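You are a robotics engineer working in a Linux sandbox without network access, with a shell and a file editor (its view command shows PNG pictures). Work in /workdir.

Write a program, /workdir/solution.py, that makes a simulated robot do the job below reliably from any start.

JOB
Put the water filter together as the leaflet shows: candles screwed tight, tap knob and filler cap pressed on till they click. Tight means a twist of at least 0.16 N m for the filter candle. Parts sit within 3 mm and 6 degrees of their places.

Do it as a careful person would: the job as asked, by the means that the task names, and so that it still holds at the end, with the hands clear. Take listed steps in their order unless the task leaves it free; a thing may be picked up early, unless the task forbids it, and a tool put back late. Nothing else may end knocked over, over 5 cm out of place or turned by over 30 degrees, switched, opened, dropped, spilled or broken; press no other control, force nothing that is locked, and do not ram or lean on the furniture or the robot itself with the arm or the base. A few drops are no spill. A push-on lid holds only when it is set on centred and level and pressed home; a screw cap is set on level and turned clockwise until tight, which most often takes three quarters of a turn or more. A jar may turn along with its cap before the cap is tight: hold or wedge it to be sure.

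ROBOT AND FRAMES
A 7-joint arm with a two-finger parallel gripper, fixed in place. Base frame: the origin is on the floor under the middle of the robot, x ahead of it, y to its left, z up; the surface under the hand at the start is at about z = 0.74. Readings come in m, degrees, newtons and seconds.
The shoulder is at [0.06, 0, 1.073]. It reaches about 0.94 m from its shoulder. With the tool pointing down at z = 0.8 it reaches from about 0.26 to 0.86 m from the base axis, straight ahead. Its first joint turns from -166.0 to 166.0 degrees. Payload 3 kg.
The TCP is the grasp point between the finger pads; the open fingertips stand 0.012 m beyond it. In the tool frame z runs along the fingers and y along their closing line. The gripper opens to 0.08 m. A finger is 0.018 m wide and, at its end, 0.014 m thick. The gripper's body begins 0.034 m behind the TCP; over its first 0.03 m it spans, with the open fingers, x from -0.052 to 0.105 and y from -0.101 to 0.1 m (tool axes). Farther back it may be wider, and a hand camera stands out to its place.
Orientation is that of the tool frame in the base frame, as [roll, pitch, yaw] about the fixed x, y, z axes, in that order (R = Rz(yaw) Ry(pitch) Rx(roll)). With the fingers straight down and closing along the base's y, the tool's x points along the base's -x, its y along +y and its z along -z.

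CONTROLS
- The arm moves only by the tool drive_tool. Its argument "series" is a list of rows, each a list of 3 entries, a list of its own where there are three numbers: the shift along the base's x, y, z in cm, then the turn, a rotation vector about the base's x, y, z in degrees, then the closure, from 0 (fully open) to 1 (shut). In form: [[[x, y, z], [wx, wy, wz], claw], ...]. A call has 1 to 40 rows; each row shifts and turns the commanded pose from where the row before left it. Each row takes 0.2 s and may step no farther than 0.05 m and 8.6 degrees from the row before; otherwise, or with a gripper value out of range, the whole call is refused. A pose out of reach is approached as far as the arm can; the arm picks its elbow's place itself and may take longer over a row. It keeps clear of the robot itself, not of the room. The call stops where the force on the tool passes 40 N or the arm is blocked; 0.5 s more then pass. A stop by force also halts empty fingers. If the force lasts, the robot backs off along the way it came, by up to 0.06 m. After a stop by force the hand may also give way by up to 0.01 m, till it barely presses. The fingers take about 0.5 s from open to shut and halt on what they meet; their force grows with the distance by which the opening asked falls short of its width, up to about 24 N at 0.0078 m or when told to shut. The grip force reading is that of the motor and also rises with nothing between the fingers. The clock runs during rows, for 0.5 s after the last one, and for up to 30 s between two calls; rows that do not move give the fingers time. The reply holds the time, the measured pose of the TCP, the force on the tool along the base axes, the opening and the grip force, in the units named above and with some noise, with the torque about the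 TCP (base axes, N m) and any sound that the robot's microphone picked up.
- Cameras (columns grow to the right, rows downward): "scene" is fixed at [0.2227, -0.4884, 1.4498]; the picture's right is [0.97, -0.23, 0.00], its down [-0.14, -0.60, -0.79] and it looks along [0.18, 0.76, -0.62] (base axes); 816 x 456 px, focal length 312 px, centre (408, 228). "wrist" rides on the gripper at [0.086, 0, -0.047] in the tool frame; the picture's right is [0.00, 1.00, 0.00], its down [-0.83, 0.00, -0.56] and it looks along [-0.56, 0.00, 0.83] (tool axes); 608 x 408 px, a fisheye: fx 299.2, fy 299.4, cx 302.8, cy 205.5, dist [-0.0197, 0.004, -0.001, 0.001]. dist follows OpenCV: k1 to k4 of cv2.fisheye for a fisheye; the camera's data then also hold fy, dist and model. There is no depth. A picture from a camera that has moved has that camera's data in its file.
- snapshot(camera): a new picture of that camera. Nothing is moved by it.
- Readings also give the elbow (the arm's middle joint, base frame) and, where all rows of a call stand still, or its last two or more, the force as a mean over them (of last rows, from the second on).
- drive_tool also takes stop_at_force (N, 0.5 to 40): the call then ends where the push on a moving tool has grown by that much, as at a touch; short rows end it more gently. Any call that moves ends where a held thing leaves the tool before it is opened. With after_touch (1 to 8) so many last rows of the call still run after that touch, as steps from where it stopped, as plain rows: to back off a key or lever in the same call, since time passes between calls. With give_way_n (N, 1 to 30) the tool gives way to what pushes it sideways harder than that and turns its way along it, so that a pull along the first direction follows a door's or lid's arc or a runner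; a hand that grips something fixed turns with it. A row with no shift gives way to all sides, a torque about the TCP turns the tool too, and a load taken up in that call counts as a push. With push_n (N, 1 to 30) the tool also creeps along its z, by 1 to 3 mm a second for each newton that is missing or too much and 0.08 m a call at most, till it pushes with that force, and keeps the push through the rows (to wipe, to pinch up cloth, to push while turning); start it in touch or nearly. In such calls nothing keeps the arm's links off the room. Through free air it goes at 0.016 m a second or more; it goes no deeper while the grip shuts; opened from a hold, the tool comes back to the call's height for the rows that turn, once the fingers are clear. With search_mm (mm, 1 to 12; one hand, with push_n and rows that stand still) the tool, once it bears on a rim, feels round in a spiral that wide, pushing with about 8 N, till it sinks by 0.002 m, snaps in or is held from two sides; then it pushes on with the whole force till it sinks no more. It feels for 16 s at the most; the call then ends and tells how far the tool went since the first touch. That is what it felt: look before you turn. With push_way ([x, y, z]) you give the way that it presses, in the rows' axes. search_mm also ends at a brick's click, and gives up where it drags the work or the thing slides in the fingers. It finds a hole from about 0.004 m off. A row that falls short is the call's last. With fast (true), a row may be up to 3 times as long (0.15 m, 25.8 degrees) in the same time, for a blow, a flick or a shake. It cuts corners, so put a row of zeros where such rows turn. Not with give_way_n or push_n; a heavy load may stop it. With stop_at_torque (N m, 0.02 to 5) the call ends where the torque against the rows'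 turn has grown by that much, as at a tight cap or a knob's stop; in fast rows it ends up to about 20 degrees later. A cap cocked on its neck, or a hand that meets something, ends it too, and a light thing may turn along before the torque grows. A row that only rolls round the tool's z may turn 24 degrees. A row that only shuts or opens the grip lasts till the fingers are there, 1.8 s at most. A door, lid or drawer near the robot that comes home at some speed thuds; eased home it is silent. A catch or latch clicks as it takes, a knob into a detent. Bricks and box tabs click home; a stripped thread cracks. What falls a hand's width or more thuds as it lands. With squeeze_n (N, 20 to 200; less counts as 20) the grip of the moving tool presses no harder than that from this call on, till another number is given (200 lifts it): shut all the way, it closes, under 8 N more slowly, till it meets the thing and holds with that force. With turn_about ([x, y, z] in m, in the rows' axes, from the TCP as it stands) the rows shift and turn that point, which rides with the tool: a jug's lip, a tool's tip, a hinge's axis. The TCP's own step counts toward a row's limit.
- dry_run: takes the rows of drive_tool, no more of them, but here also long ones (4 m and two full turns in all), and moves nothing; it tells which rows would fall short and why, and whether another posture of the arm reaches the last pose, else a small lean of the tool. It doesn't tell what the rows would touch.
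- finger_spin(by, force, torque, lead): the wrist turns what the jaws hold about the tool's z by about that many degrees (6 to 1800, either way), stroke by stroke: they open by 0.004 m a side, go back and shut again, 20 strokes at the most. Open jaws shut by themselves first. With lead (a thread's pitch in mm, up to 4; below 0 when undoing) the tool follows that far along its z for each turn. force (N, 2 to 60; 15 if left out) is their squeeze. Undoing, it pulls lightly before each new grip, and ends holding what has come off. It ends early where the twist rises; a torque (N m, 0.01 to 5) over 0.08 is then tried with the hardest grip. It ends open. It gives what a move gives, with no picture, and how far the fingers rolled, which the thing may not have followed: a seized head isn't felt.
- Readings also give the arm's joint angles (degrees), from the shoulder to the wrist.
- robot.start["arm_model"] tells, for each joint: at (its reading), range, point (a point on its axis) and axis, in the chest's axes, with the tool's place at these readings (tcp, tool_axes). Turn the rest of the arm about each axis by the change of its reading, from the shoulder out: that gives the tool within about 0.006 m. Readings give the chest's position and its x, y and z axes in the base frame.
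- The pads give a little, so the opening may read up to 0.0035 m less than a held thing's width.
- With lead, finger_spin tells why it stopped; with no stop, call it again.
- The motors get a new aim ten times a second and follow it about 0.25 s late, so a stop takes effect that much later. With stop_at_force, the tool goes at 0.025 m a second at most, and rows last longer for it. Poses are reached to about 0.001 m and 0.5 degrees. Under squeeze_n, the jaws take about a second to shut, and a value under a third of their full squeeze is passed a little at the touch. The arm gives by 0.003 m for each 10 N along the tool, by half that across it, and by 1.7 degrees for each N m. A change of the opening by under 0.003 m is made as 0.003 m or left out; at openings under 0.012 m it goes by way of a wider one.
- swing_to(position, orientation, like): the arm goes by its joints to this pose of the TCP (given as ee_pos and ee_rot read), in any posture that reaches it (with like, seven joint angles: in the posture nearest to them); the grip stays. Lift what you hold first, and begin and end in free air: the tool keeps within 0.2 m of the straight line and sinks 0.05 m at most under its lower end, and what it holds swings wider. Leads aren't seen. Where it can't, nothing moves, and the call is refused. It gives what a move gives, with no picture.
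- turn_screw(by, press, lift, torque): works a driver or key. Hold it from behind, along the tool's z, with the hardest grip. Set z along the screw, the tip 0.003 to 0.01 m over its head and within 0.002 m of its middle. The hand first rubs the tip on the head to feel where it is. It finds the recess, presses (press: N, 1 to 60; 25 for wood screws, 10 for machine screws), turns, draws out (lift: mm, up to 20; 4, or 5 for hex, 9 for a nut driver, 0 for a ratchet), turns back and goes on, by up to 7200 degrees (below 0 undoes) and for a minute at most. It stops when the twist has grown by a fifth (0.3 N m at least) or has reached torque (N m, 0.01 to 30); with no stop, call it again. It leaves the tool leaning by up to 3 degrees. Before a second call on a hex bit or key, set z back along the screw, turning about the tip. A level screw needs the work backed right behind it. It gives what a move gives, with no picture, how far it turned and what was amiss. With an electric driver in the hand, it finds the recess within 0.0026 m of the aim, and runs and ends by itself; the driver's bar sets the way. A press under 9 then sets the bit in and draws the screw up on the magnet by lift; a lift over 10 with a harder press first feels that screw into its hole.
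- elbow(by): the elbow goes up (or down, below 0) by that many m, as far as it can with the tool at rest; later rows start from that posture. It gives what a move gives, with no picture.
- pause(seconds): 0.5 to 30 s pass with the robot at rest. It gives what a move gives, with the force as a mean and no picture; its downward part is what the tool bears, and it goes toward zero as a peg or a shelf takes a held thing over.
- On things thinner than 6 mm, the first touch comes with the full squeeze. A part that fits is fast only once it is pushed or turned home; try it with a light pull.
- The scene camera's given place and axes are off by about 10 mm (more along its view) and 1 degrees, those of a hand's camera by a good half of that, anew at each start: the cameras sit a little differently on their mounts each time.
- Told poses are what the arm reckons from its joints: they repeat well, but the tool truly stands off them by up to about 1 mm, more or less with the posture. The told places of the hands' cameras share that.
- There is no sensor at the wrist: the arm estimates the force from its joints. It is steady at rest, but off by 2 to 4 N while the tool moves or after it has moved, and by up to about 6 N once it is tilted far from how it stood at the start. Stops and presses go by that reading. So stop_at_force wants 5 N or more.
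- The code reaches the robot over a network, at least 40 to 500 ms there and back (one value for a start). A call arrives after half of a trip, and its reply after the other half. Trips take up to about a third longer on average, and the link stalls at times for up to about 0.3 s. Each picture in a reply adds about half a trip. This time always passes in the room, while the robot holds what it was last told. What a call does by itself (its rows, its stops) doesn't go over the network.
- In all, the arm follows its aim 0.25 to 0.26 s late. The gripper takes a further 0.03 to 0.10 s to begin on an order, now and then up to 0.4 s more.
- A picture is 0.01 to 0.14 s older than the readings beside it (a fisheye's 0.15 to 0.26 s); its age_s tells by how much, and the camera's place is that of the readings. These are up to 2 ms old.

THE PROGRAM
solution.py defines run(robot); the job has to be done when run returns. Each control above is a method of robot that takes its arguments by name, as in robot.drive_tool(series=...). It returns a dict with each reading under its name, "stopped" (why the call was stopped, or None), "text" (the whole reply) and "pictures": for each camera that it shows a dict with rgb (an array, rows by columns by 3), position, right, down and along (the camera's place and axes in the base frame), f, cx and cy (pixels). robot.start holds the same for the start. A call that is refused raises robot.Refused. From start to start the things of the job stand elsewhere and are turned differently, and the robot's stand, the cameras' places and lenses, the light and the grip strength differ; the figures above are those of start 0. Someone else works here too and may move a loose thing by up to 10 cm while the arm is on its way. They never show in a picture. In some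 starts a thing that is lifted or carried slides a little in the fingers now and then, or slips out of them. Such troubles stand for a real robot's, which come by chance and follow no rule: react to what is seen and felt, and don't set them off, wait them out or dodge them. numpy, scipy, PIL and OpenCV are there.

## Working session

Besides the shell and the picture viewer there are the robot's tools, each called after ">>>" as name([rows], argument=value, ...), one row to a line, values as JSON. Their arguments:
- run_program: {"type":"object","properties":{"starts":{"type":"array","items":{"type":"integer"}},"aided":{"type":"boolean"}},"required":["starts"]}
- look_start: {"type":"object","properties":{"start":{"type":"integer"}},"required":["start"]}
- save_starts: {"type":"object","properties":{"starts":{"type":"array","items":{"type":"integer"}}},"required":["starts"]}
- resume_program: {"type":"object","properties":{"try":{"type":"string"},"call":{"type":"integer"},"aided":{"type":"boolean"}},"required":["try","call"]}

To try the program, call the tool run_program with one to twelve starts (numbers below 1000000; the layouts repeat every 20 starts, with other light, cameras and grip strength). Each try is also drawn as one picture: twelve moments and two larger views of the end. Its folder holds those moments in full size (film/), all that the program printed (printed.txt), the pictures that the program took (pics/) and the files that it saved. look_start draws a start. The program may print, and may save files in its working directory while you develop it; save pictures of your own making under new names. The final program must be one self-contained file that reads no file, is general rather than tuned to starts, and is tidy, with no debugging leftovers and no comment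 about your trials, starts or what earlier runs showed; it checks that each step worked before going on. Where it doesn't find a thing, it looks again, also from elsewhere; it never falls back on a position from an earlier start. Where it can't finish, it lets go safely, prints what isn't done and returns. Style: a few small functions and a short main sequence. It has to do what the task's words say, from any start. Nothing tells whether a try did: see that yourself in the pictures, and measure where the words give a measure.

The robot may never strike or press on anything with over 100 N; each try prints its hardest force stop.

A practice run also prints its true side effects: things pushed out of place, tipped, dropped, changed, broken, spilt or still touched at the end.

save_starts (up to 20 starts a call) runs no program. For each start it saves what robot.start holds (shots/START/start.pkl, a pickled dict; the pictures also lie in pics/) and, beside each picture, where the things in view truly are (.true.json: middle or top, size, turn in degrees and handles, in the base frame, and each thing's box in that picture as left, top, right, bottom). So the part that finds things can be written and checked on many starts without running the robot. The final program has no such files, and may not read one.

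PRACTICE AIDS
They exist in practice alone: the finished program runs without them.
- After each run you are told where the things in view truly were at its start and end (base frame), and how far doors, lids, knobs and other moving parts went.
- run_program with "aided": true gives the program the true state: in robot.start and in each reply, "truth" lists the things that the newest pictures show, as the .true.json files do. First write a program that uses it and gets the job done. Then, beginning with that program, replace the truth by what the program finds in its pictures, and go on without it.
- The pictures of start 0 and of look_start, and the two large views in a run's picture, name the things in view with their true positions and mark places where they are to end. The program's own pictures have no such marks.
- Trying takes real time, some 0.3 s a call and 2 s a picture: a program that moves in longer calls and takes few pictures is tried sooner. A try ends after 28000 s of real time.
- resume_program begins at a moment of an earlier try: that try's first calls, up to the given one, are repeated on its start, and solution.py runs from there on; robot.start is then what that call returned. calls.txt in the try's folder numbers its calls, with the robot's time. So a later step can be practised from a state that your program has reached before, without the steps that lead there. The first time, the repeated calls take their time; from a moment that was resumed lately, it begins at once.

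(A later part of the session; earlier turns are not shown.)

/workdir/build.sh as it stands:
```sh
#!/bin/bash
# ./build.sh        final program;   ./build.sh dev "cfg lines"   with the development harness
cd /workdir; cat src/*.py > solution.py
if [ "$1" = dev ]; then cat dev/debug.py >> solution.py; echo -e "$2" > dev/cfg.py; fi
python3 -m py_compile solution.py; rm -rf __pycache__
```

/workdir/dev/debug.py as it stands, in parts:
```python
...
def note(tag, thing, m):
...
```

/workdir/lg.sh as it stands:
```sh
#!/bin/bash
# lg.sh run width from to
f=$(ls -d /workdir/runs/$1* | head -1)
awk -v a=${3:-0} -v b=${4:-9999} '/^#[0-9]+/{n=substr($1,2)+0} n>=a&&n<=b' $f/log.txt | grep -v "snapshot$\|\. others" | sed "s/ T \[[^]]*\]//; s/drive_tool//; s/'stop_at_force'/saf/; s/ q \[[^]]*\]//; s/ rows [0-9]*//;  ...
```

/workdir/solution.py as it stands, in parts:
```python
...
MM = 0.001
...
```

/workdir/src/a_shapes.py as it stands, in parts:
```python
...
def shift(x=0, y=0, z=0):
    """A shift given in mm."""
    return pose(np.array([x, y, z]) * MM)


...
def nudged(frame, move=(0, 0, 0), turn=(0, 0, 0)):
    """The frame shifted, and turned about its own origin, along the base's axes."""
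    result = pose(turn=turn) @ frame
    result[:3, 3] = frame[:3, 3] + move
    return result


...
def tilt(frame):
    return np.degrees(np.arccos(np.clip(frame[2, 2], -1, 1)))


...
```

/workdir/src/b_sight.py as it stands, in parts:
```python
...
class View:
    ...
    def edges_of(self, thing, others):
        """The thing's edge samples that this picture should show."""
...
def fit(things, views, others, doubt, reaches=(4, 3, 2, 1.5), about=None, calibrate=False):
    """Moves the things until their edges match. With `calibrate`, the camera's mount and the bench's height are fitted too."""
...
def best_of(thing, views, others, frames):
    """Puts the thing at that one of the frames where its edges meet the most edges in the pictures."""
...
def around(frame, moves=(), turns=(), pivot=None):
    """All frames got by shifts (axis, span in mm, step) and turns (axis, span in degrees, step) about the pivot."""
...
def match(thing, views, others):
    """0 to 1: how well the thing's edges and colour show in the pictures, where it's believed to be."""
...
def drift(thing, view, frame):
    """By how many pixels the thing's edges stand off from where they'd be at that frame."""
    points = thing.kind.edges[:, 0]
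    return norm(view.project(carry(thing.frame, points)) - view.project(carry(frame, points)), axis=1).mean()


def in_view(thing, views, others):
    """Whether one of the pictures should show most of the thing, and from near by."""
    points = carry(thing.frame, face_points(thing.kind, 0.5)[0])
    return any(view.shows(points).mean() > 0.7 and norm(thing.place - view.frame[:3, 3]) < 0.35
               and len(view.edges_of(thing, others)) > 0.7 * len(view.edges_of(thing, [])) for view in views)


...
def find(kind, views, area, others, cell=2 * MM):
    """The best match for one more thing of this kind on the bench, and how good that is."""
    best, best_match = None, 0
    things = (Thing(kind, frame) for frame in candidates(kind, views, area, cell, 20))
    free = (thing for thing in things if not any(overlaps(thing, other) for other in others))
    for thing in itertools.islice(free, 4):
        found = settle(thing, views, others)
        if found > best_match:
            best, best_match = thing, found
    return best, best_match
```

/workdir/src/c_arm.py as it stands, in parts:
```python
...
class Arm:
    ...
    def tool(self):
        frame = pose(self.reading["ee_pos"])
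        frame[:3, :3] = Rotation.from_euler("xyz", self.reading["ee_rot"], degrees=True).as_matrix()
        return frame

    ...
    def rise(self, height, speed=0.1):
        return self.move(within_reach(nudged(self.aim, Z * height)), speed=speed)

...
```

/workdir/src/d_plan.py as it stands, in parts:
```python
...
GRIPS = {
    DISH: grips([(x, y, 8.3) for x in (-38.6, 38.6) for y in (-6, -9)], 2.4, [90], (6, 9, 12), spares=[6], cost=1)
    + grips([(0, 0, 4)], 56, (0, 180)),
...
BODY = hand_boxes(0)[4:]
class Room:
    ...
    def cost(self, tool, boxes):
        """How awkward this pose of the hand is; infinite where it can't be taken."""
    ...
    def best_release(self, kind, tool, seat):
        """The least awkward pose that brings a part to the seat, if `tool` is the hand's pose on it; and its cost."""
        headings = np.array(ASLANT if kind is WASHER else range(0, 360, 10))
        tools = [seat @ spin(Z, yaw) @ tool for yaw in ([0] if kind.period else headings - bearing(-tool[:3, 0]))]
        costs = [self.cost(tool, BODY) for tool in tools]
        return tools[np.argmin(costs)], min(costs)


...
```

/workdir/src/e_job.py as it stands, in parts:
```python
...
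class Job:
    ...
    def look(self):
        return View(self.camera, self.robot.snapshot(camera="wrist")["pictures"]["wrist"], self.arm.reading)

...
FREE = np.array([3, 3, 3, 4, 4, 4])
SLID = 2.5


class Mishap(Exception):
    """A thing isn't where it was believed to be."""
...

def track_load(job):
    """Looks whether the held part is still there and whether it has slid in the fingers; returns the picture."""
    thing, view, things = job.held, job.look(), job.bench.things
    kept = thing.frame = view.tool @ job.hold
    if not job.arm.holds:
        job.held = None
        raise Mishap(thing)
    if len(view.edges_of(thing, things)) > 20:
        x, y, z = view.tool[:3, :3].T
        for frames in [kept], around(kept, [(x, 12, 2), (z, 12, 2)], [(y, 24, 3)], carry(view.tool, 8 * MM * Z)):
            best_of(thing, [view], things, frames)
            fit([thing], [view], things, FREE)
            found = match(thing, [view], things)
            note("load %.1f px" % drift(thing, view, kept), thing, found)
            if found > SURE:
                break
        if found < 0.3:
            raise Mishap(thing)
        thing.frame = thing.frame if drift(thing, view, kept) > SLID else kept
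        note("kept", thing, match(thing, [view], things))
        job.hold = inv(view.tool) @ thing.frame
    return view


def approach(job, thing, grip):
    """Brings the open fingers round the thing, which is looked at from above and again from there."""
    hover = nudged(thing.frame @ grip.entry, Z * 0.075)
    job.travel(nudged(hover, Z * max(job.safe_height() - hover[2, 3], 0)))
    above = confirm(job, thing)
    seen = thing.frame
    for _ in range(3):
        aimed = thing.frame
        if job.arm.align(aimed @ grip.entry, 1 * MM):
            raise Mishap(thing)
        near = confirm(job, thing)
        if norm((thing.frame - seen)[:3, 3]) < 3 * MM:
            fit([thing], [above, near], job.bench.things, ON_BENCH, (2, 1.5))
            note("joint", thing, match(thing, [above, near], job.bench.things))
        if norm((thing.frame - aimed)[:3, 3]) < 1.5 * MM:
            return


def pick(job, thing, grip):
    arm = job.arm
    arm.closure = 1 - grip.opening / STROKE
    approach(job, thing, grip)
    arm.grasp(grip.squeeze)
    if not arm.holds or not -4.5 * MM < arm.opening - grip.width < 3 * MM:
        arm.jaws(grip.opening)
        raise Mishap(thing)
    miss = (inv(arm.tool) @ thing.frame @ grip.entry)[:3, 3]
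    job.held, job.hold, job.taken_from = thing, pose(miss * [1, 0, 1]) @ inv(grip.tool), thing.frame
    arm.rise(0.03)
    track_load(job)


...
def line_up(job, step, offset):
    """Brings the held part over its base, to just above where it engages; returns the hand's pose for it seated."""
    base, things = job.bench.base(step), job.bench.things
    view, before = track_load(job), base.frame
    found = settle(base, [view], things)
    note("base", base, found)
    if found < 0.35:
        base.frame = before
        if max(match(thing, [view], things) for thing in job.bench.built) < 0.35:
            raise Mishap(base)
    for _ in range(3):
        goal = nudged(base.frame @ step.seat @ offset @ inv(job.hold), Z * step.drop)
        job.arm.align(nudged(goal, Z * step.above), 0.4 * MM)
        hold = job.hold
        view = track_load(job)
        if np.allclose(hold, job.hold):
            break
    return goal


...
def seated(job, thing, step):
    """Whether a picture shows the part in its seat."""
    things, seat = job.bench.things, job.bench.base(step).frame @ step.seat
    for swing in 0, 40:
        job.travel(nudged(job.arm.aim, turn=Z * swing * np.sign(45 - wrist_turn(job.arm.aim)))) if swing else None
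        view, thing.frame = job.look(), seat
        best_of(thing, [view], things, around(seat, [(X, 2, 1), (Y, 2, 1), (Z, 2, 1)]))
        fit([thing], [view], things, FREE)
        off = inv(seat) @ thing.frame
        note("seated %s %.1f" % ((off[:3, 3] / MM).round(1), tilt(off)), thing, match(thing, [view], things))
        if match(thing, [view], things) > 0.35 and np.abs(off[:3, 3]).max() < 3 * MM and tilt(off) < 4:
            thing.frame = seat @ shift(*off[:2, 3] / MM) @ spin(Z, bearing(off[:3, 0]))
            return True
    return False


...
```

View /workdir/pics/m.png

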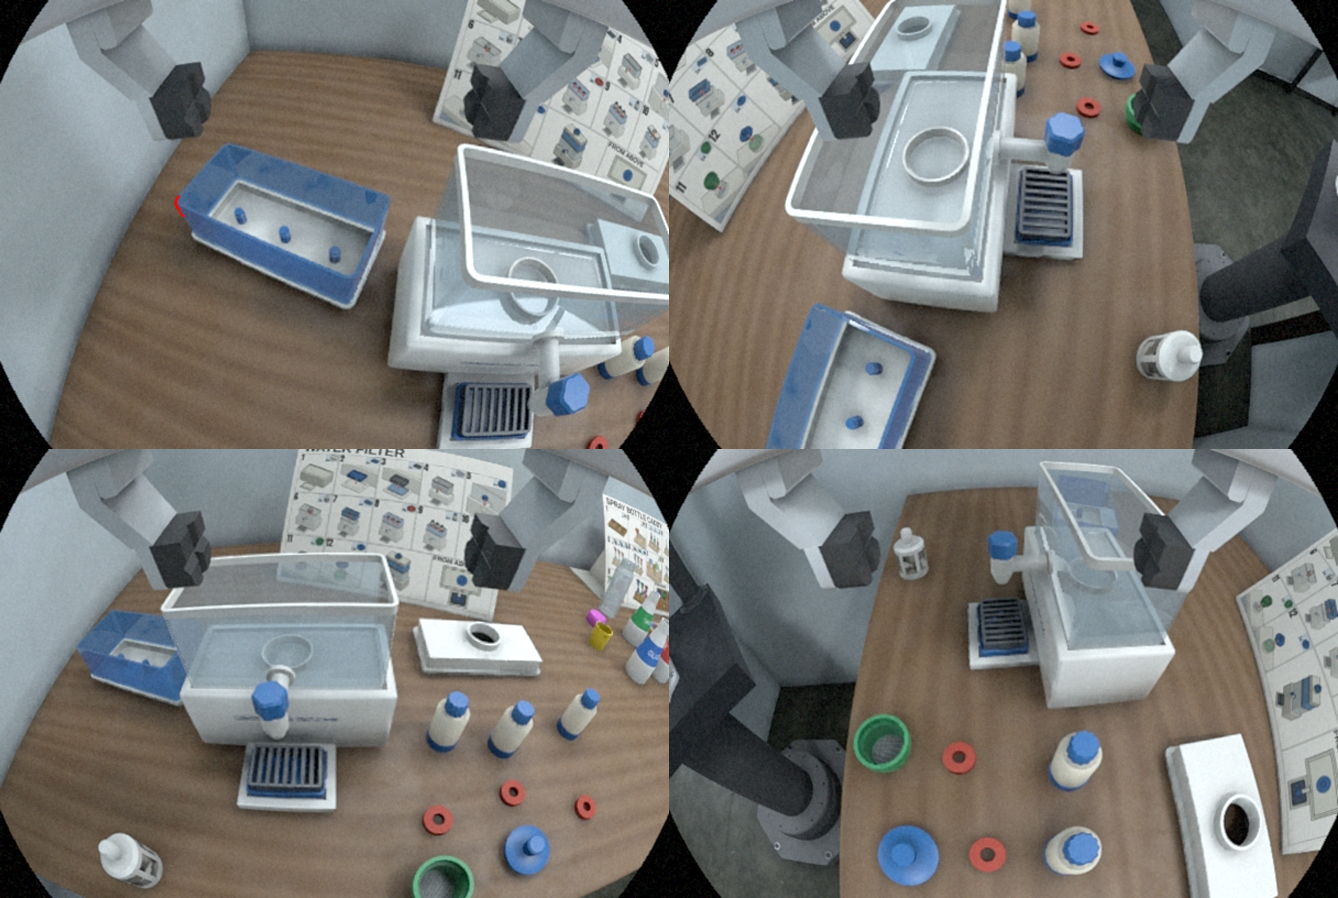

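```bash
cd /workdir; python3 - <<'EOF'
p='src/b_sight.py'; s=open(p).read()
s=s.replace('''def in_view(thing, views, others):''','''def uncovered(thing, view, others):
    """The share of the thing's edges that the other things don't hide."""
    return len(view.edges_of(thing, others)) / (len(view.edges_of(thing, [])) + 1)


def in_view(thing, views, others):''')
s=s.replace('''               and len(view.edges_of(thing, others)) > 0.7 * len(view.edges_of(thing, [])) for view in views)''','''               and uncovered(thing, view, others) > 0.7 for view in views)''')
s=s.replace('''        if found > best_match:
''','''        if found > best_match and any(uncovered(thing, view, others) > 0.55 for view in views):
''')
open(p,'w').write(s)

p='src/e_job.py'; s=open(p).read()
a=s.index('def track_load(job):'); b=s.index('def approach(')
s=s[:a]+'''def fit_load(thing, view, things):
    """Fits the held thing as it sits; another way of sitting between the pads wins only if it matches far better."""
    start, pinch, (x, y, z) = thing.frame, view.tool @ shift(z=8), view.tool[:3, :3].T
    best, most = start, -1
    for moves, turns in ((), ()), ([(x, 2, 1), (z, 2, 1)], [(x, 4, 1), (y, 4, 1)]), ([(x, 12, 2), (z, 12, 2)], [(y, 24, 3)]):
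        thing.frame = start
        best_of(thing, [view], things, around(start, moves, turns, pinch[:3, 3]))
        fit([thing], [view], things, IN_GRIP, about=pinch)
        found = match(thing, [view], things)
        if found > most + 0.15:
            best, most = thing.frame, found
            note("load %d %.1f px" % (len(moves) and moves[0][1], drift(thing, view, start)), thing, found)
    thing.frame = best
    return most


def track_load(job, slack=2):
    """Looks whether the held part is still there, and whether it has slid by over `slack` pixels; returns the picture."""
    thing, view, things = job.held, job.look(), job.bench.things
    kept = thing.frame = view.tool @ job.hold
    if not job.arm.holds:
        job.held = None
        raise Mishap(thing)
    if len(view.edges_of(thing, things)) > 20 and fit_load(thing, view, things) < 0.25:
        raise Mishap(thing)
    if drift(thing, view, kept) > slack:
        job.hold = inv(view.tool) @ thing.frame
    return view


'''+s[b:]
s=s.replace('SLID = 2.5\n','IN_GRIP = np.array([1, 0.05, 1, 1, 2, 0.1])\n')
s=s.replace('''    arm.rise(0.03)
    track_load(job)''','''    arm.rise(0.03)
    track_load(job, slack=0)''')
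s=s.replace('''        hold = job.hold
        view = track_load(job)
        if np.allclose(hold, job.hold):''','''        hold = job.hold
        track_load(job)
        if hold is job.hold:''')
s=s.replace("np.abs(off[:3, 3]).max() < 3 * MM and tilt(off) < 4","(np.abs(off[:3, 3]) < np.array([3, 3, 4.5]) * MM).all() and tilt(off) < 4")
open(p,'w').write(s)

p='src/d_plan.py'; s=open(p).read()
s=s.replace("(x, y, 8.3)","(x, y, 7)")
s=s.replace("costs = [self.cost(tool, BODY) for tool in tools]","costs = [self.cost(nudged(tool, Z * 0.002), BODY) for tool in tools]")
open(p,'w').write(s)
EOF
./build.sh dev ""; ./lg.sh 021_start23 150 | grep -v "^#\|load\|kept\|confirm\|joint\|found" | cut -c1-140 | head -90; ./lg.sh 021_start23 300 | grep finger_spin
```

```text
 . stand stand m0.67 S [510.1 567.3 740.] up [0. 0.] yaw -44.8 H [274.7 -421.8 321.1] 
 . calibrated [0.89 0.93 0.82 0.87 0.88 0.92] stand m0.88 S [515.1 572.1 738.3] up [0. 0.] yaw -45.1 H [204.9 203.6 194.4] err [-0.4 -0.3 0.
mount [-4.14 0.84 3.96] [-0.26 -0.12 0.08] z 0.7392
=== checkpoint 0 call 19 cpu 19
 . base stand m0.74 S [-0.4 0.2 0.] up [-0. -0.] yaw -0.0 H [-92.9 38. 82.2] err [-0.5 0. 1.5] tilt 0
 . in [1. -0.2 0.3] dish m0.00 S [0.3 -96.7 7.4] up [0.2 0.2] yaw 0.2 H [-7.4 38.6 22.4] err [-0.1 -0.5 -0.4] tilt 0
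 . seated [1.2 -0.1 0.3] 0.4 dish m0.59 S [0.8 -97.1 7.3] up [-0.3 0.2] yaw -0.1 H [2.6 37.5 71.4] err [-0. -1.1 -0.5] tilt 0
=== checkpoint 1 call 38 cpu 20
 . base dish m0.58 S [0.3 -96.8 7.] up [-0. -0.] yaw 0.2 H [0.4 -1.7 67.5] err [-0.2 -0.7 -0.8] tilt 0
 . in [0.2 -0. 0.4] grid m0.00 S [0.4 -96.6 11.] up [0.2 -0.3] yaw 0.5 H [-9.3 0. 28.1] err [0. -0.5 -1.4] tilt 0
 . seated [-0.3 0.3 0.8] 0.0 grid m0.79 S [0.1 -96.6 11.3] up [0. 0.] yaw 0.5 H [0.8 -0.7 76.8] err [-0.2 -0.3 -0.1] tilt 0
=== checkpoint 2 call 59 cpu 21
 . base stand m0.52 S [0.8 -0.6 -0.] up [-0. -0.] yaw 0.1 H [1.6 -46.5 202.4] err [-0.3 -1.4 1.5] tilt 0
 . in [0.1 0.4 0.2] tank m0.00 S [0.7 -0.2 84.2] up [-0.1 -0.] yaw 0.1 H [-0.3 -46.6 84.1] err [0.2 0.3 -0.6] tilt 0
 . seated [-0.5 -0.4 0.4] 0.1 tank m0.85 S [0.3 -1. 84.4] up [-0.1 -0.1] yaw -0.0 H [-0.1 -46.1 133.6] err [-0.6 -0.9 -0.5] tilt 0
=== checkpoint 3 call 77 cpu 23
 . base tank m0.75 S [0.1 -0.5 84.] up [-0. 0.] yaw 0.0 H [-95.6 -15. 95.3] err [-0.3 -0.5 -0.8] tilt 0
 . in [0.2 -0.2 -0.6] knob m0.00 S [0.4 -97.5 123.9] up [-0. 0.] yaw 119.9 H [0.7 1.1 19.7] err [-1.6 -0.2 0.1] tilt 1
 . seated [0.5 0.1 1.5] 0.9 knob m0.62 S [0.7 -97.4 123.5] up [-0.3 0.9] yaw 0.0 H [0.4 1.3 69.7] err [-1.3 -0.1 -0.3] tilt 0
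=== checkpoint 4 call 101 cpu 24
 . base tank m0.79 S [0.2 0.3 84.] up [-0. -0.] yaw 0.1 H [-0.5 -1.5 112.7] err [-0.7 -0.1 -0.8] tilt 0
 . in [0.1 -0. 0.4] cartridge m0.00 S [0.2 0.7 88.1] up [0.1 -0.3] yaw -19.9 H [-0.2 0. 73.] err [-0.4 -0.7 -1.2] tilt 1
 . seated [1. 0.1 1.] 0.7 cartridge m0.67 S [1.3 0.4 88.7] up [-0.7 -0.1] yaw 0.1 H [1.7 -0.3 122.1] err [-0.1 -1.3 0.3] tilt 0
=== checkpoint 5 call 117 cpu 25
 . base tank m0.00 S [-2.7 0.5 84.] up [-0. -0.] yaw 2.1 H [0.5 -44.2 192.7] err [-1.8 1.5 -0.8] tilt 0
 . in [0.1 -0. 1.2] tank m0.00 S [0.6 0.2 173.1] up [-0.2 0.1] yaw 0.1 H [-0.3 -46.6 63.8] err [-0.4 -0. 0.3] tilt 0
 . seated [0.3 -0.6 0.1] 0.1 tank m0.88 S [0.6 -0.4 172.1] up [0.1 -0.1] yaw -0.0 H [-1.3 -46.6 114.1] err [-0.8 -0.6 -0.7] tilt 0
=== checkpoint 6 call 157 cpu 36
 . base tank m0.71 S [1.1 -0.5 172.] up [-0. 0.] yaw -0.0 H [49.9 35. 69.9] err [-0.5 -1. -0.8] tilt 0
 . in [-0. -0.3 -1.4] washer m0.00 S [-58.6 -0.6 198.1] up [-0.3 -0.3] yaw 63.2 H [-2.1 0.7 17.2] err [-1.8 -0.9 -1.7] tilt 1
 . seated [-0.3 0.3 0.9] 0.3 washer m0.95 S [-59.2 -0.2 176.9] up [-0.1 -0.3] yaw -0.0 H [-2.7 -0.6 88.5] err [0. -0.2 0.] tilt 0
=== checkpoint 7 call 176 cpu 37
 . base tank m0.75 S [1. -0.3 172.] up [-0. 0.] yaw 0.0 H [-0. 1.6 71.3] err [-0.4 -0.9 -0.8] tilt 0
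 . in [0.1 0.2 -0.3] washer m0.00 S [1. -0.1 199.2] up [-0.1 0.] yaw 113.0 H [-1.4 0.6 17.5] err [-1.3 -0.7 -1.7] tilt 0
 . seated [-0.9 -0.3 0.3] 0.9 washer m0.95 S [0.2 -0.7 176.3] up [0.9 -0.1] yaw 0.0 H [-2. -0.8 89.8] err [-0.2 -0.6 -0.6] tilt 0
=== checkpoint 8 call 193 cpu 38
 . base tank m0.77 S [0.9 0.9 172.] up [-0. 0.] yaw -0.0 H [47.9 35.5 68.3] err [0.3 0. -0.8] tilt 0
 . in [0.2 0.1 -1.] washer m0.00 S [61. 1. 198.5] up [0.1 0.4] yaw -7.3 H [-1. 0.6 16.] err [0.9 0.7 -1.4] tilt 0
 . seated [-1.7 -0.6 1.5] 0.5 washer m0.99 S [59.2 0.2 177.5] up [0.5 -0.1] yaw -0.0 H [1.2 0.2 87.2] err [-0.9 0.3 0.7] tilt 0
=== checkpoint 9 call 221 cpu 40
 . base tank m0.89 S [0.3 -0.3 172.] up [-0. -0.] yaw 0.1 H [50.1 -28.7 124.4] err [-0.9 -0.4 -0.8] tilt 0
 . in [0.3 0.5 5.2] candle m0.00 S [-59.8 0.3 189.2] up [-0. -0.1] yaw 30.1 H [-1. 0. 73.8] err [-0.1 -0.5 -0.6] tilt 0
 . seated [0.6 -0.2 -0.3] 0.2 candle m0.72 S [-59.1 -0.6 183.7] up [-0.1 -0.1] yaw 0.1 H [0.8 -0.2 123.8] err [-1.2 -0.6 -1.1] tilt 0
=== checkpoint 10 call 243 cpu 41
 . base tank m0.81 S [0.5 0.2 172.] up [-0. -0.] yaw 0.4 H [-0.3 0.2 124.9] err [-0.5 -0.1 -0.8] tilt 0
 . in [-0.4 -0. 5.2] candle m0.00 S [0.2 -0.5 189.2] up [0. 0.4] yaw -9.6 H [-0.2 0. 73.3] err [0. -0.3 -0.6] tilt 0
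 . seated [0.2 -1.4 -0.1] 0.1 candle m0.72 S [0.7 -1.2 183.9] up [0.1 -0.1] yaw 0.4 H [-0.6 0.8 124.2] err [-1.3 -0.3 -0.9] tilt 0
=== checkpoint 11 call 264 cpu 42
 . base tank m0.76 S [-2.4 -0.9 172.] up [-0. -0.] yaw 0.5 H [-48. 42.6 123.5] err [-3.3 2.1 -0.8] tilt 0
 . in [0.5 -0.5 4.9] candle m0.00 S [58.4 -0.4 188.9] up [-0.1 -0.] yaw 120.5 H [0.4 0. 73.1] err [0. 0.6 -0.9] tilt 0
 . seated [1.1 -1. -0.3] 0.2 candle m0.71 S [58.7 -1.4 183.7] up [0.2 0.1] yaw 0.5 H [-0.1 -0. 124.8] err [-1.3 -0.5 -1.1] tilt 0
=== checkpoint 12 call 287 cpu 43
 . base tank m0.86 S [-1.5 -1.1 172.] up [-0. -0.] yaw 0.3 H [39.5 0.4 144.4] err [-0.8 0.4 -0.8] tilt 0
 . in [0.1 -0. 1.1] cover m0.00 S [-1.5 -0.8 241.6] up [0.1 -0.2] yaw 0.0 H [9.9 0. 45.7] err [0.4 0.4 -0.1] tilt 0
 . seated [0. -0. 0.4] 0.1 cover m0.81 S [-1.5 -1.1 240.9] up [-0. 0.1] yaw 0.0 H [24. -0.5 94.] err [-0.8 0.3 -0.9] tilt 0
=== checkpoint 13 call 307 cpu 45
 . base cover m0.78 S [-1.1 -1.2 240.5] up [-0. -0.] yaw 0.1 H [1. 0.9 105.7] err [-0.5 0. -1.2] tilt 0
 . in [0.2 0.3 0.2] sieve m0.00 S [-1.4 -0.7 264.7] up [0.4 -0.2] yaw 10.0 H [-0.4 -0. 35.3] err [-0.4 0.4 -1.6] tilt 0
 . seated [-0.3 -0.3 0.3] 0.2 sieve m0.92 S [-1.3 -1.4 264.8] up [0. -0.2] yaw 0.1 H [0.7 0.4 85.2] err [-0.9 -0. -0.5] tilt 0
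=== checkpoint 14 call 325 cpu 46
 . base sieve m0.87 S [-1.5 -1.3 264.5] up [-0. -0.] yaw 0.1 H [1.7 1.8 86.8] err [-0.9 0.2 -0.8] tilt 0
 . in [0.2 -0.3 1.] cap m0.00 S [-1.3 -1.5 289.2] up [0.3 0.2] yaw 30.0 H [-0.2 0. 28.5] err [-0.8 -0.1 -1.] tilt 1
 . seated [-0. 0.2 0.8] 0.4 cap m0.76 S [-1.5 -1.2 289.] up [-0.4 0.] yaw 0.1 H [-0.4 -0.8 79.3] err [-0.9 -0.6 -1.2] tilt 0
=== checkpoint 15 call 345 cpu 47
#237 finger_spin {'by': 1440, 'force': 24, 'torque': 0.26, 'lead': 1.6} t572 p [0.4735, 0.6133, 0.9974] F [0.3, -0.5, -1.0] o36.2 |fingers rolled: 1050.0|strokes: 7
#238 finger_spin {'by': 1440, 'force': 24, 'torque': 0.26, 'lead': 1.6} t595 p [0.4731, 0.6141, 0.997] F [0.5, -3.4, 0.0] o36.7 |fingers rolled: 42.0|strokes: 2|stopped: the twist at the wrist rose to the torque asked for
#239 finger_spin {'by': 1440, 'force': 24, 'torque': 0.26, 'lead': 1.6} t607 p [0.4731, 0.6143, 0.9969] F [-1.0, -1.9, 1.2] o36.0 |fingers rolled: 2.0|strokes: 2|stopped: the twist at the wrist rose to the torque asked for
#258 finger_spin {'by': 1440, 'force': 24, 'torque': 0.26, 'lead': 1.6} t701 p [0.5147, 0.5704, 0.9973] F [0.1, -2.7, 1.7] o35.8 |fingers rolled: 1050.0|strokes: 7
#259 finger_spin {'by': 1440, 'force': 24, 'torque': 0.26, 'lead': 1.6} t723 p [0.5152, 0.5709, 0.997] F [-0.4, -2.5, -0.7] o35.8 |fingers rolled: 31.0|strokes: 2|stopped: the twist at the wrist rose to the torque asked for
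#260 finger_spin {'by': 1440, 'force': 24, 'torque': 0.26, 'lead': 1.6} t734 p [0.5156, 0.5709, 0.9971] F [-1.0, -1.3, 0.0] o36.0 |fingers rolled: 2.0|strokes: 2|stopped: the twist at the wrist rose to the torque asked for
#281 finger_spin {'by': 1440, 'force': 24, 'torque': 0.26, 'lead': 1.6} t842 p [0.5558, 0.53, 0.9983] F [-0.6, -1.8, 0.1] o36.0 |fingers rolled: 1050.0|strokes: 7
#282 finger_spin {'by': 1440, 'force': 24, 'torque': 0.26, 'lead': 1.6} t864 p [0.556, 0.5301, 0.9976] F [0.2, -2.8, -0.8] o36.2 |fingers rolled: 32.0|strokes: 2|stopped: the twist at the wrist rose to the torque asked for
#283 finger_spin {'by': 1440, 'force': 24, 'torque': 0.26, 'lead': 1.6} t876 p [0.5564, 0.5299, 0.9977] F [-1.5, -1.4, 0.1] o36.2 |fingers rolled: 2.0|strokes: 2|stopped: the twist at the wrist rose to the torque asked for
```

>>> run_program(starts=[21,22,24,25,26,27], aided=true)

```text
start 21: the program ran to its end; ended at 1007 s after 357 calls; force stops 1, the hardest at 40 N; side effects: none; picture: runs/022_start21/film.png
truly, at the start (base frame, m): drip dish middle [0.326, 0.451, 0.747], turned -48.0 degrees; drip grid middle [0.442, 0.384, 0.749], turned -33.0 degrees; clear lower tank middle [0.202, 0.695, 0.79], turned -60.0 degrees; mineral cartridge middle [0.269, 0.528, 0.778], turned -43.0 degrees; blue upper tank middle [0.341, 0.825, 0.778], turned -60.0 degrees; red sealing washer middle [0.534, 0.342, 0.744], turned -39.0 degrees; red sealing washer middle [0.627, 0.328, 0.744], turned -36.0 degrees; red sealing washer middle [0.663, 0.271, 0.744], turned -69.0 degrees; filter cover middle [0.794, 0.438, 0.762], turned -57.0 degrees; green filler sieve middle [0.484, 0.292, 0.755], turned -42.0 degrees; blue tap knob middle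 [0.65, 0.166, 0.749], turned -58.0 degrees; filter candle middle [0.605, 0.388, 0.777], turned -50.0 degrees; filter candle middle [0.695, 0.357, 0.777], turned -25.0 degrees; filter candle middle [0.767, 0.303, 0.777], turned -69.0 degrees; blue filler cap middle [0.552, 0.246, 0.754], turned -45.0 degrees
truly, at the end (base frame, m): drip dish middle [0.446, 0.504, 0.754], turned -45.0 degrees; drip grid middle [0.447, 0.504, 0.76], turned -45.0 degrees; clear lower tank middle [0.494, 0.552, 0.874], turned -45.0 degrees; mineral cartridge middle [0.516, 0.573, 0.866], turned -52.0 degrees; blue upper tank middle [0.515, 0.573, 0.95], turned -45.0 degrees; filter cover middle [0.515, 0.573, 1.003], turned -45.0 degrees; green filler sieve middle [0.515, 0.572, 1.02], turned -62.0 degrees; blue tap knob middle [0.447, 0.504, 0.871], turned 51.0 degrees; blue filler cap middle [0.515, 0.572, 1.044], turned -25.0 degrees
DONE

start 22: the program ran to its end; ended at 833 s after 390 calls; force stops 0; side effects: none; picture: runs/022_start22/film.png
truly, at the start (base frame, m): drip dish middle [0.315, 0.495, 0.747], turned -12.0 degrees; drip grid middle [0.423, 0.366, 0.749], turned -45.0 degrees; clear lower tank middle [0.205, 0.706, 0.79], turned -46.0 degrees; mineral cartridge middle [0.347, 0.616, 0.778], turned -38.0 degrees; blue upper tank middle [0.391, 0.839, 0.778], turned -19.0 degrees; red sealing washer middle [0.52, 0.37, 0.744], turned -42.0 degrees; red sealing washer middle [0.595, 0.301, 0.744], turned -45.0 degrees; red sealing washer middle [0.685, 0.242, 0.744], turned -41.0 degrees; filter cover middle [0.722, 0.431, 0.762], turned -54.0 degrees; green filler sieve middle [0.494, 0.284, 0.755], turned -60.0 degrees;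 blue tap knob middle [0.601, 0.152, 0.749], turned -46.0 degrees; filter candle middle [0.604, 0.374, 0.777], turned -56.0 degrees; filter candle middle [0.662, 0.324, 0.777], turned -48.0 degrees; filter candle middle [0.731, 0.274, 0.777], turned -54.0 degrees; blue filler cap middle [0.577, 0.232, 0.754], turned -39.0 degrees; filter stand middle [0.488, 0.545, 0.785], turned -45.0 degrees
truly, at the end (base frame, m): drip dish middle [0.447, 0.503, 0.754], turned -45.0 degrees; drip grid middle [0.447, 0.504, 0.76], turned -46.0 degrees; clear lower tank middle [0.494, 0.551, 0.874], turned -45.0 degrees; mineral cartridge middle [0.516, 0.574, 0.866], turned 52.0 degrees; blue upper tank middle [0.515, 0.573, 0.95], turned -44.0 degrees; red sealing washer middle [0.165, 0.642, 0.744], turned 40.0 degrees; filter cover middle [0.722, 0.431, 0.762], turned -54.0 degrees; green filler sieve middle [0.494, 0.284, 0.755], turned -60.0 degrees; blue tap knob middle [0.447, 0.504, 0.871], turned 55.0 degrees; filter candle middle [0.604, 0.374, 0.777], turned -56.0 degrees; filter candle middle [0.662, 0.324, 0.777], turned -48.0 degrees; filter candle middle [0.731, 0.274, 0.777], turned -54.0 degrees; blue filler cap middle [0.577, 0.232, 0.754], turned -39.0 degrees; filter stand middle [0.488, 0.545, 0.785], turned -45.0 degrees
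FAILED Trouble('the sealing washer keeps getting away')

start 24: the program ran to its end; ended at 1058 s after 360 calls; force stops 0; side effects: none; picture: runs/022_start24/film.png
truly, at the start (base frame, m): drip dish middle [0.334, 0.459, 0.747], turned -23.0 degrees; drip grid middle [0.395, 0.371, 0.749], turned -38.0 degrees; clear lower tank middle [0.222, 0.682, 0.79], turned -34.0 degrees; mineral cartridge middle [0.258, 0.52, 0.778], turned -35.0 degrees; blue upper tank middle [0.394, 0.783, 0.778], turned -59.0 degrees; red sealing washer middle [0.517, 0.357, 0.744], turned -25.0 degrees; red sealing washer middle [0.599, 0.304, 0.744], turned -33.0 degrees; red sealing washer middle [0.645, 0.204, 0.744], turned -44.0 degrees; filter cover middle [0.782, 0.454, 0.762], turned -47.0 degrees; green filler sieve middle [0.459, 0.313, 0.755], turned -52.0 degrees; blue tap knob middle [0.696, 0.236, 0.749], turned -9.0 degrees; filter candle middle [0.607, 0.414, 0.777], turned -58.0 degrees; filter candle middle [0.652, 0.347, 0.777], turned -52.0 degrees; filter candle middle [0.749, 0.271, 0.777], turned -40.0 degrees; blue filler cap middle [0.549, 0.254, 0.754], turned -47.0 degrees; filter stand middle [0.488, 0.544, 0.785], turned -45.0 degrees
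truly, at the end (base frame, m): drip dish middle [0.447, 0.504, 0.754], turned -45.0 degrees; drip grid middle [0.447, 0.505, 0.76], turned -45.0 degrees; clear lower tank middle [0.494, 0.551, 0.874], turned -45.0 degrees; blue upper tank middle [0.515, 0.573, 0.95], turned -46.0 degrees; filter cover middle [0.515, 0.574, 1.003], turned -46.0 degrees; green filler sieve middle [0.514, 0.574, 1.02], turned -42.0 degrees; blue tap knob middle [0.446, 0.504, 0.871], turned 70.0 degrees; blue filler cap middle [0.514, 0.574, 1.044], turned -27.0 degrees; filter stand middle [0.488, 0.545, 0.785], turned -45.0 degrees
DONE

start 25: the program ran to its end; ended at 391 s after 162 calls; force stops 0; side effects: none; picture: runs/022_start25/film.png
truly, at the start (base frame, m): drip dish middle [0.332, 0.461, 0.747], turned -58.0 degrees; drip grid middle [0.441, 0.379, 0.749], turned -50.0 degrees; clear lower tank middle [0.193, 0.676, 0.79], turned -57.0 degrees; mineral cartridge middle [0.276, 0.538, 0.778], turned -38.0 degrees; blue upper tank middle [0.383, 0.784, 0.778], turned -65.0 degrees; red sealing washer middle [0.536, 0.336, 0.744], turned -46.0 degrees; red sealing washer middle [0.618, 0.316, 0.744], turned -41.0 degrees; red sealing washer middle [0.611, 0.249, 0.744], turned -45.0 degrees; filter cover middle [0.765, 0.475, 0.762], turned -18.0 degrees; green filler sieve middle [0.483, 0.288, 0.755], turned -39.0 degrees; blue tap knob middle [0.668, 0.2, 0.749], turned -45.0 degrees; filter candle middle [0.576, 0.405, 0.777], turned -67.0 degrees; filter candle middle [0.663, 0.358, 0.777], turned -57.0 degrees; filter candle middle [0.705, 0.296, 0.777], turned -20.0 degrees; blue filler cap middle [0.544, 0.229, 0.754], turned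 -49.0 degrees; filter stand middle [0.488, 0.545, 0.785], turned -45.0 degrees
truly, at the end (base frame, m): drip dish middle [0.446, 0.504, 0.754], turned -45.0 degrees; drip grid middle [0.445, 0.503, 0.76], turned -45.0 degrees; clear lower tank middle [0.193, 0.676, 0.79], turned -57.0 degrees; mineral cartridge middle [0.276, 0.538, 0.778], turned -38.0 degrees; blue upper tank middle [0.383, 0.784, 0.778], turned -65.0 degrees; red sealing washer middle [0.536, 0.336, 0.744], turned -46.0 degrees; red sealing washer middle [0.618, 0.316, 0.744], turned -41.0 degrees; red sealing washer middle [0.611, 0.249, 0.744], turned -45.0 degrees; filter cover middle [0.765, 0.475, 0.762], turned -18.0 degrees; green filler sieve middle [0.483, 0.288, 0.755], turned -39.0 degrees; blue tap knob middle [0.668, 0.2, 0.749], turned -45.0 degrees; filter candle middle [0.576, 0.405, 0.777], turned -67.0 degrees; filter candle middle [0.663, 0.358, 0.777], turned -57.0 degrees; filter candle middle [0.705, 0.296, 0.777], turned -20.0 degrees; blue filler cap middle [0.544, 0.229, 0.754], turned -49.0 degrees; filter stand middle [0.488, 0.545, 0.785], turned -45.0 degrees
FAILED Trouble('no drip grid is in sight')

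start 26: the program ran to its end; ended at 306 s after 120 calls; force stops 0; side effects: none; picture: runs/022_start26/film.png
truly, at the start (base frame, m): drip dish middle [0.327, 0.456, 0.747], turned -33.0 degrees; drip grid middle [0.43, 0.364, 0.749], turned -53.0 degrees; clear lower tank middle [0.206, 0.69, 0.79], turned -24.0 degrees; mineral cartridge middle [0.272, 0.53, 0.778], turned -47.0 degrees; blue upper tank middle [0.409, 0.819, 0.778], turned -42.0 degrees; red sealing washer middle [0.546, 0.352, 0.744], turned -29.0 degrees; red sealing washer middle [0.59, 0.295, 0.744], turned -43.0 degrees; red sealing washer middle [0.652, 0.28, 0.744], turned -53.0 degrees; filter cover middle [0.774, 0.469, 0.762], turned -38.0 degrees; green filler sieve middle [0.49, 0.289, 0.755], turned -37.0 degrees; blue tap knob middle [0.618, 0.135, 0.749], turned -56.0 degrees; filter candle middle [0.609, 0.394, 0.777], turned -57.0 degrees; filter candle middle [0.667, 0.361, 0.777], turned -64.0 degrees; filter candle middle [0.753, 0.281, 0.777], turned -22.0 degrees; blue filler cap middle [0.543, 0.227, 0.754], turned -43.0 degrees; filter stand middle [0.488, 0.544, 0.785], turned -45.0 degrees
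truly, at the end (base frame, m): drip dish middle [0.447, 0.504, 0.754], turned -45.0 degrees; drip grid middle [0.43, 0.364, 0.749], turned -53.0 degrees; clear lower tank middle [0.206, 0.69, 0.79], turned -24.0 degrees; mineral cartridge middle [0.272, 0.53, 0.778], turned -47.0 degrees; blue upper tank middle [0.409, 0.819, 0.778], turned -42.0 degrees; red sealing washer middle [0.546, 0.352, 0.744], turned -29.0 degrees; red sealing washer middle [0.59, 0.295, 0.744], turned -43.0 degrees; red sealing washer middle [0.652, 0.28, 0.744], turned -53.0 degrees; filter cover middle [0.774, 0.469, 0.762], turned -38.0 degrees; green filler sieve middle [0.49, 0.289, 0.755], turned -37.0 degrees; blue tap knob middle [0.618, 0.135, 0.749], turned -56.0 degrees; filter candle middle [0.609, 0.394, 0.777], turned -57.0 degrees; filter candle middle [0.667, 0.361, 0.777], turned -64.0 degrees; filter candle middle [0.753, 0.281, 0.777], turned -22.0 degrees; blue filler cap middle [0.543, 0.227, 0.754], turned -43.0 degrees; filter stand middle [0.488, 0.544, 0.785], turned -45.0 degrees
FAILED Trouble('no drip dish is in sight')

start 27: the program ran to its end; ended at 1050 s after 368 calls; force stops 0; side effects: none; picture: runs/022_start27/film.png
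truly, at the start (base frame, m): drip dish middle [0.348, 0.464, 0.747], turned -57.0 degrees; drip grid middle [0.444, 0.388, 0.749], turned -37.0 degrees; clear lower tank middle [0.188, 0.668, 0.79], turned -53.0 degrees; mineral cartridge middle [0.252, 0.525, 0.778], turned -61.0 degrees; blue upper tank middle [0.39, 0.817, 0.778], turned -39.0 degrees; red sealing washer middle [0.55, 0.354, 0.744], turned -21.0 degrees; red sealing washer middle [0.595, 0.301, 0.744], turned -45.0 degrees; red sealing washer middle [0.678, 0.267, 0.744], turned -48.0 degrees; filter cover middle [0.71, 0.431, 0.762], turned -42.0 degrees; green filler sieve middle [0.474, 0.298, 0.755], turned -48.0 degrees; blue tap knob middle [0.646, 0.144, 0.749], turned -12.0 degrees; filter candle middle [0.586, 0.404, 0.777], turned -32.0 degrees; filter candle middle [0.655, 0.329, 0.777], turned -29.0 degrees; filter candle middle [0.766, 0.275, 0.777], turned -46.0 degrees; blue filler cap middle [0.57, 0.235, 0.754], turned -49.0 degrees; filter stand middle [0.488, 0.545, 0.785], turned -45.0 degrees
truly, at the end (base frame, m): drip dish middle [0.447, 0.504, 0.754], turned -46.0 degrees; drip grid middle [0.446, 0.504, 0.76], turned -46.0 degrees; clear lower tank middle [0.494, 0.551, 0.874], turned -45.0 degrees; mineral cartridge middle [0.516, 0.573, 0.866], turned -70.0 degrees; blue upper tank middle [0.515, 0.572, 0.95], turned -46.0 degrees; filter cover middle [0.515, 0.572, 1.003], turned -46.0 degrees; green filler sieve middle [0.516, 0.572, 1.02], turned -39.0 degrees; blue tap knob middle [0.446, 0.504, 0.871], turned 98.0 degrees; blue filler cap middle [0.516, 0.572, 1.044], turned -20.0 degrees; filter stand middle [0.488, 0.545, 0.785], turned -45.0 degrees
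DONE
```

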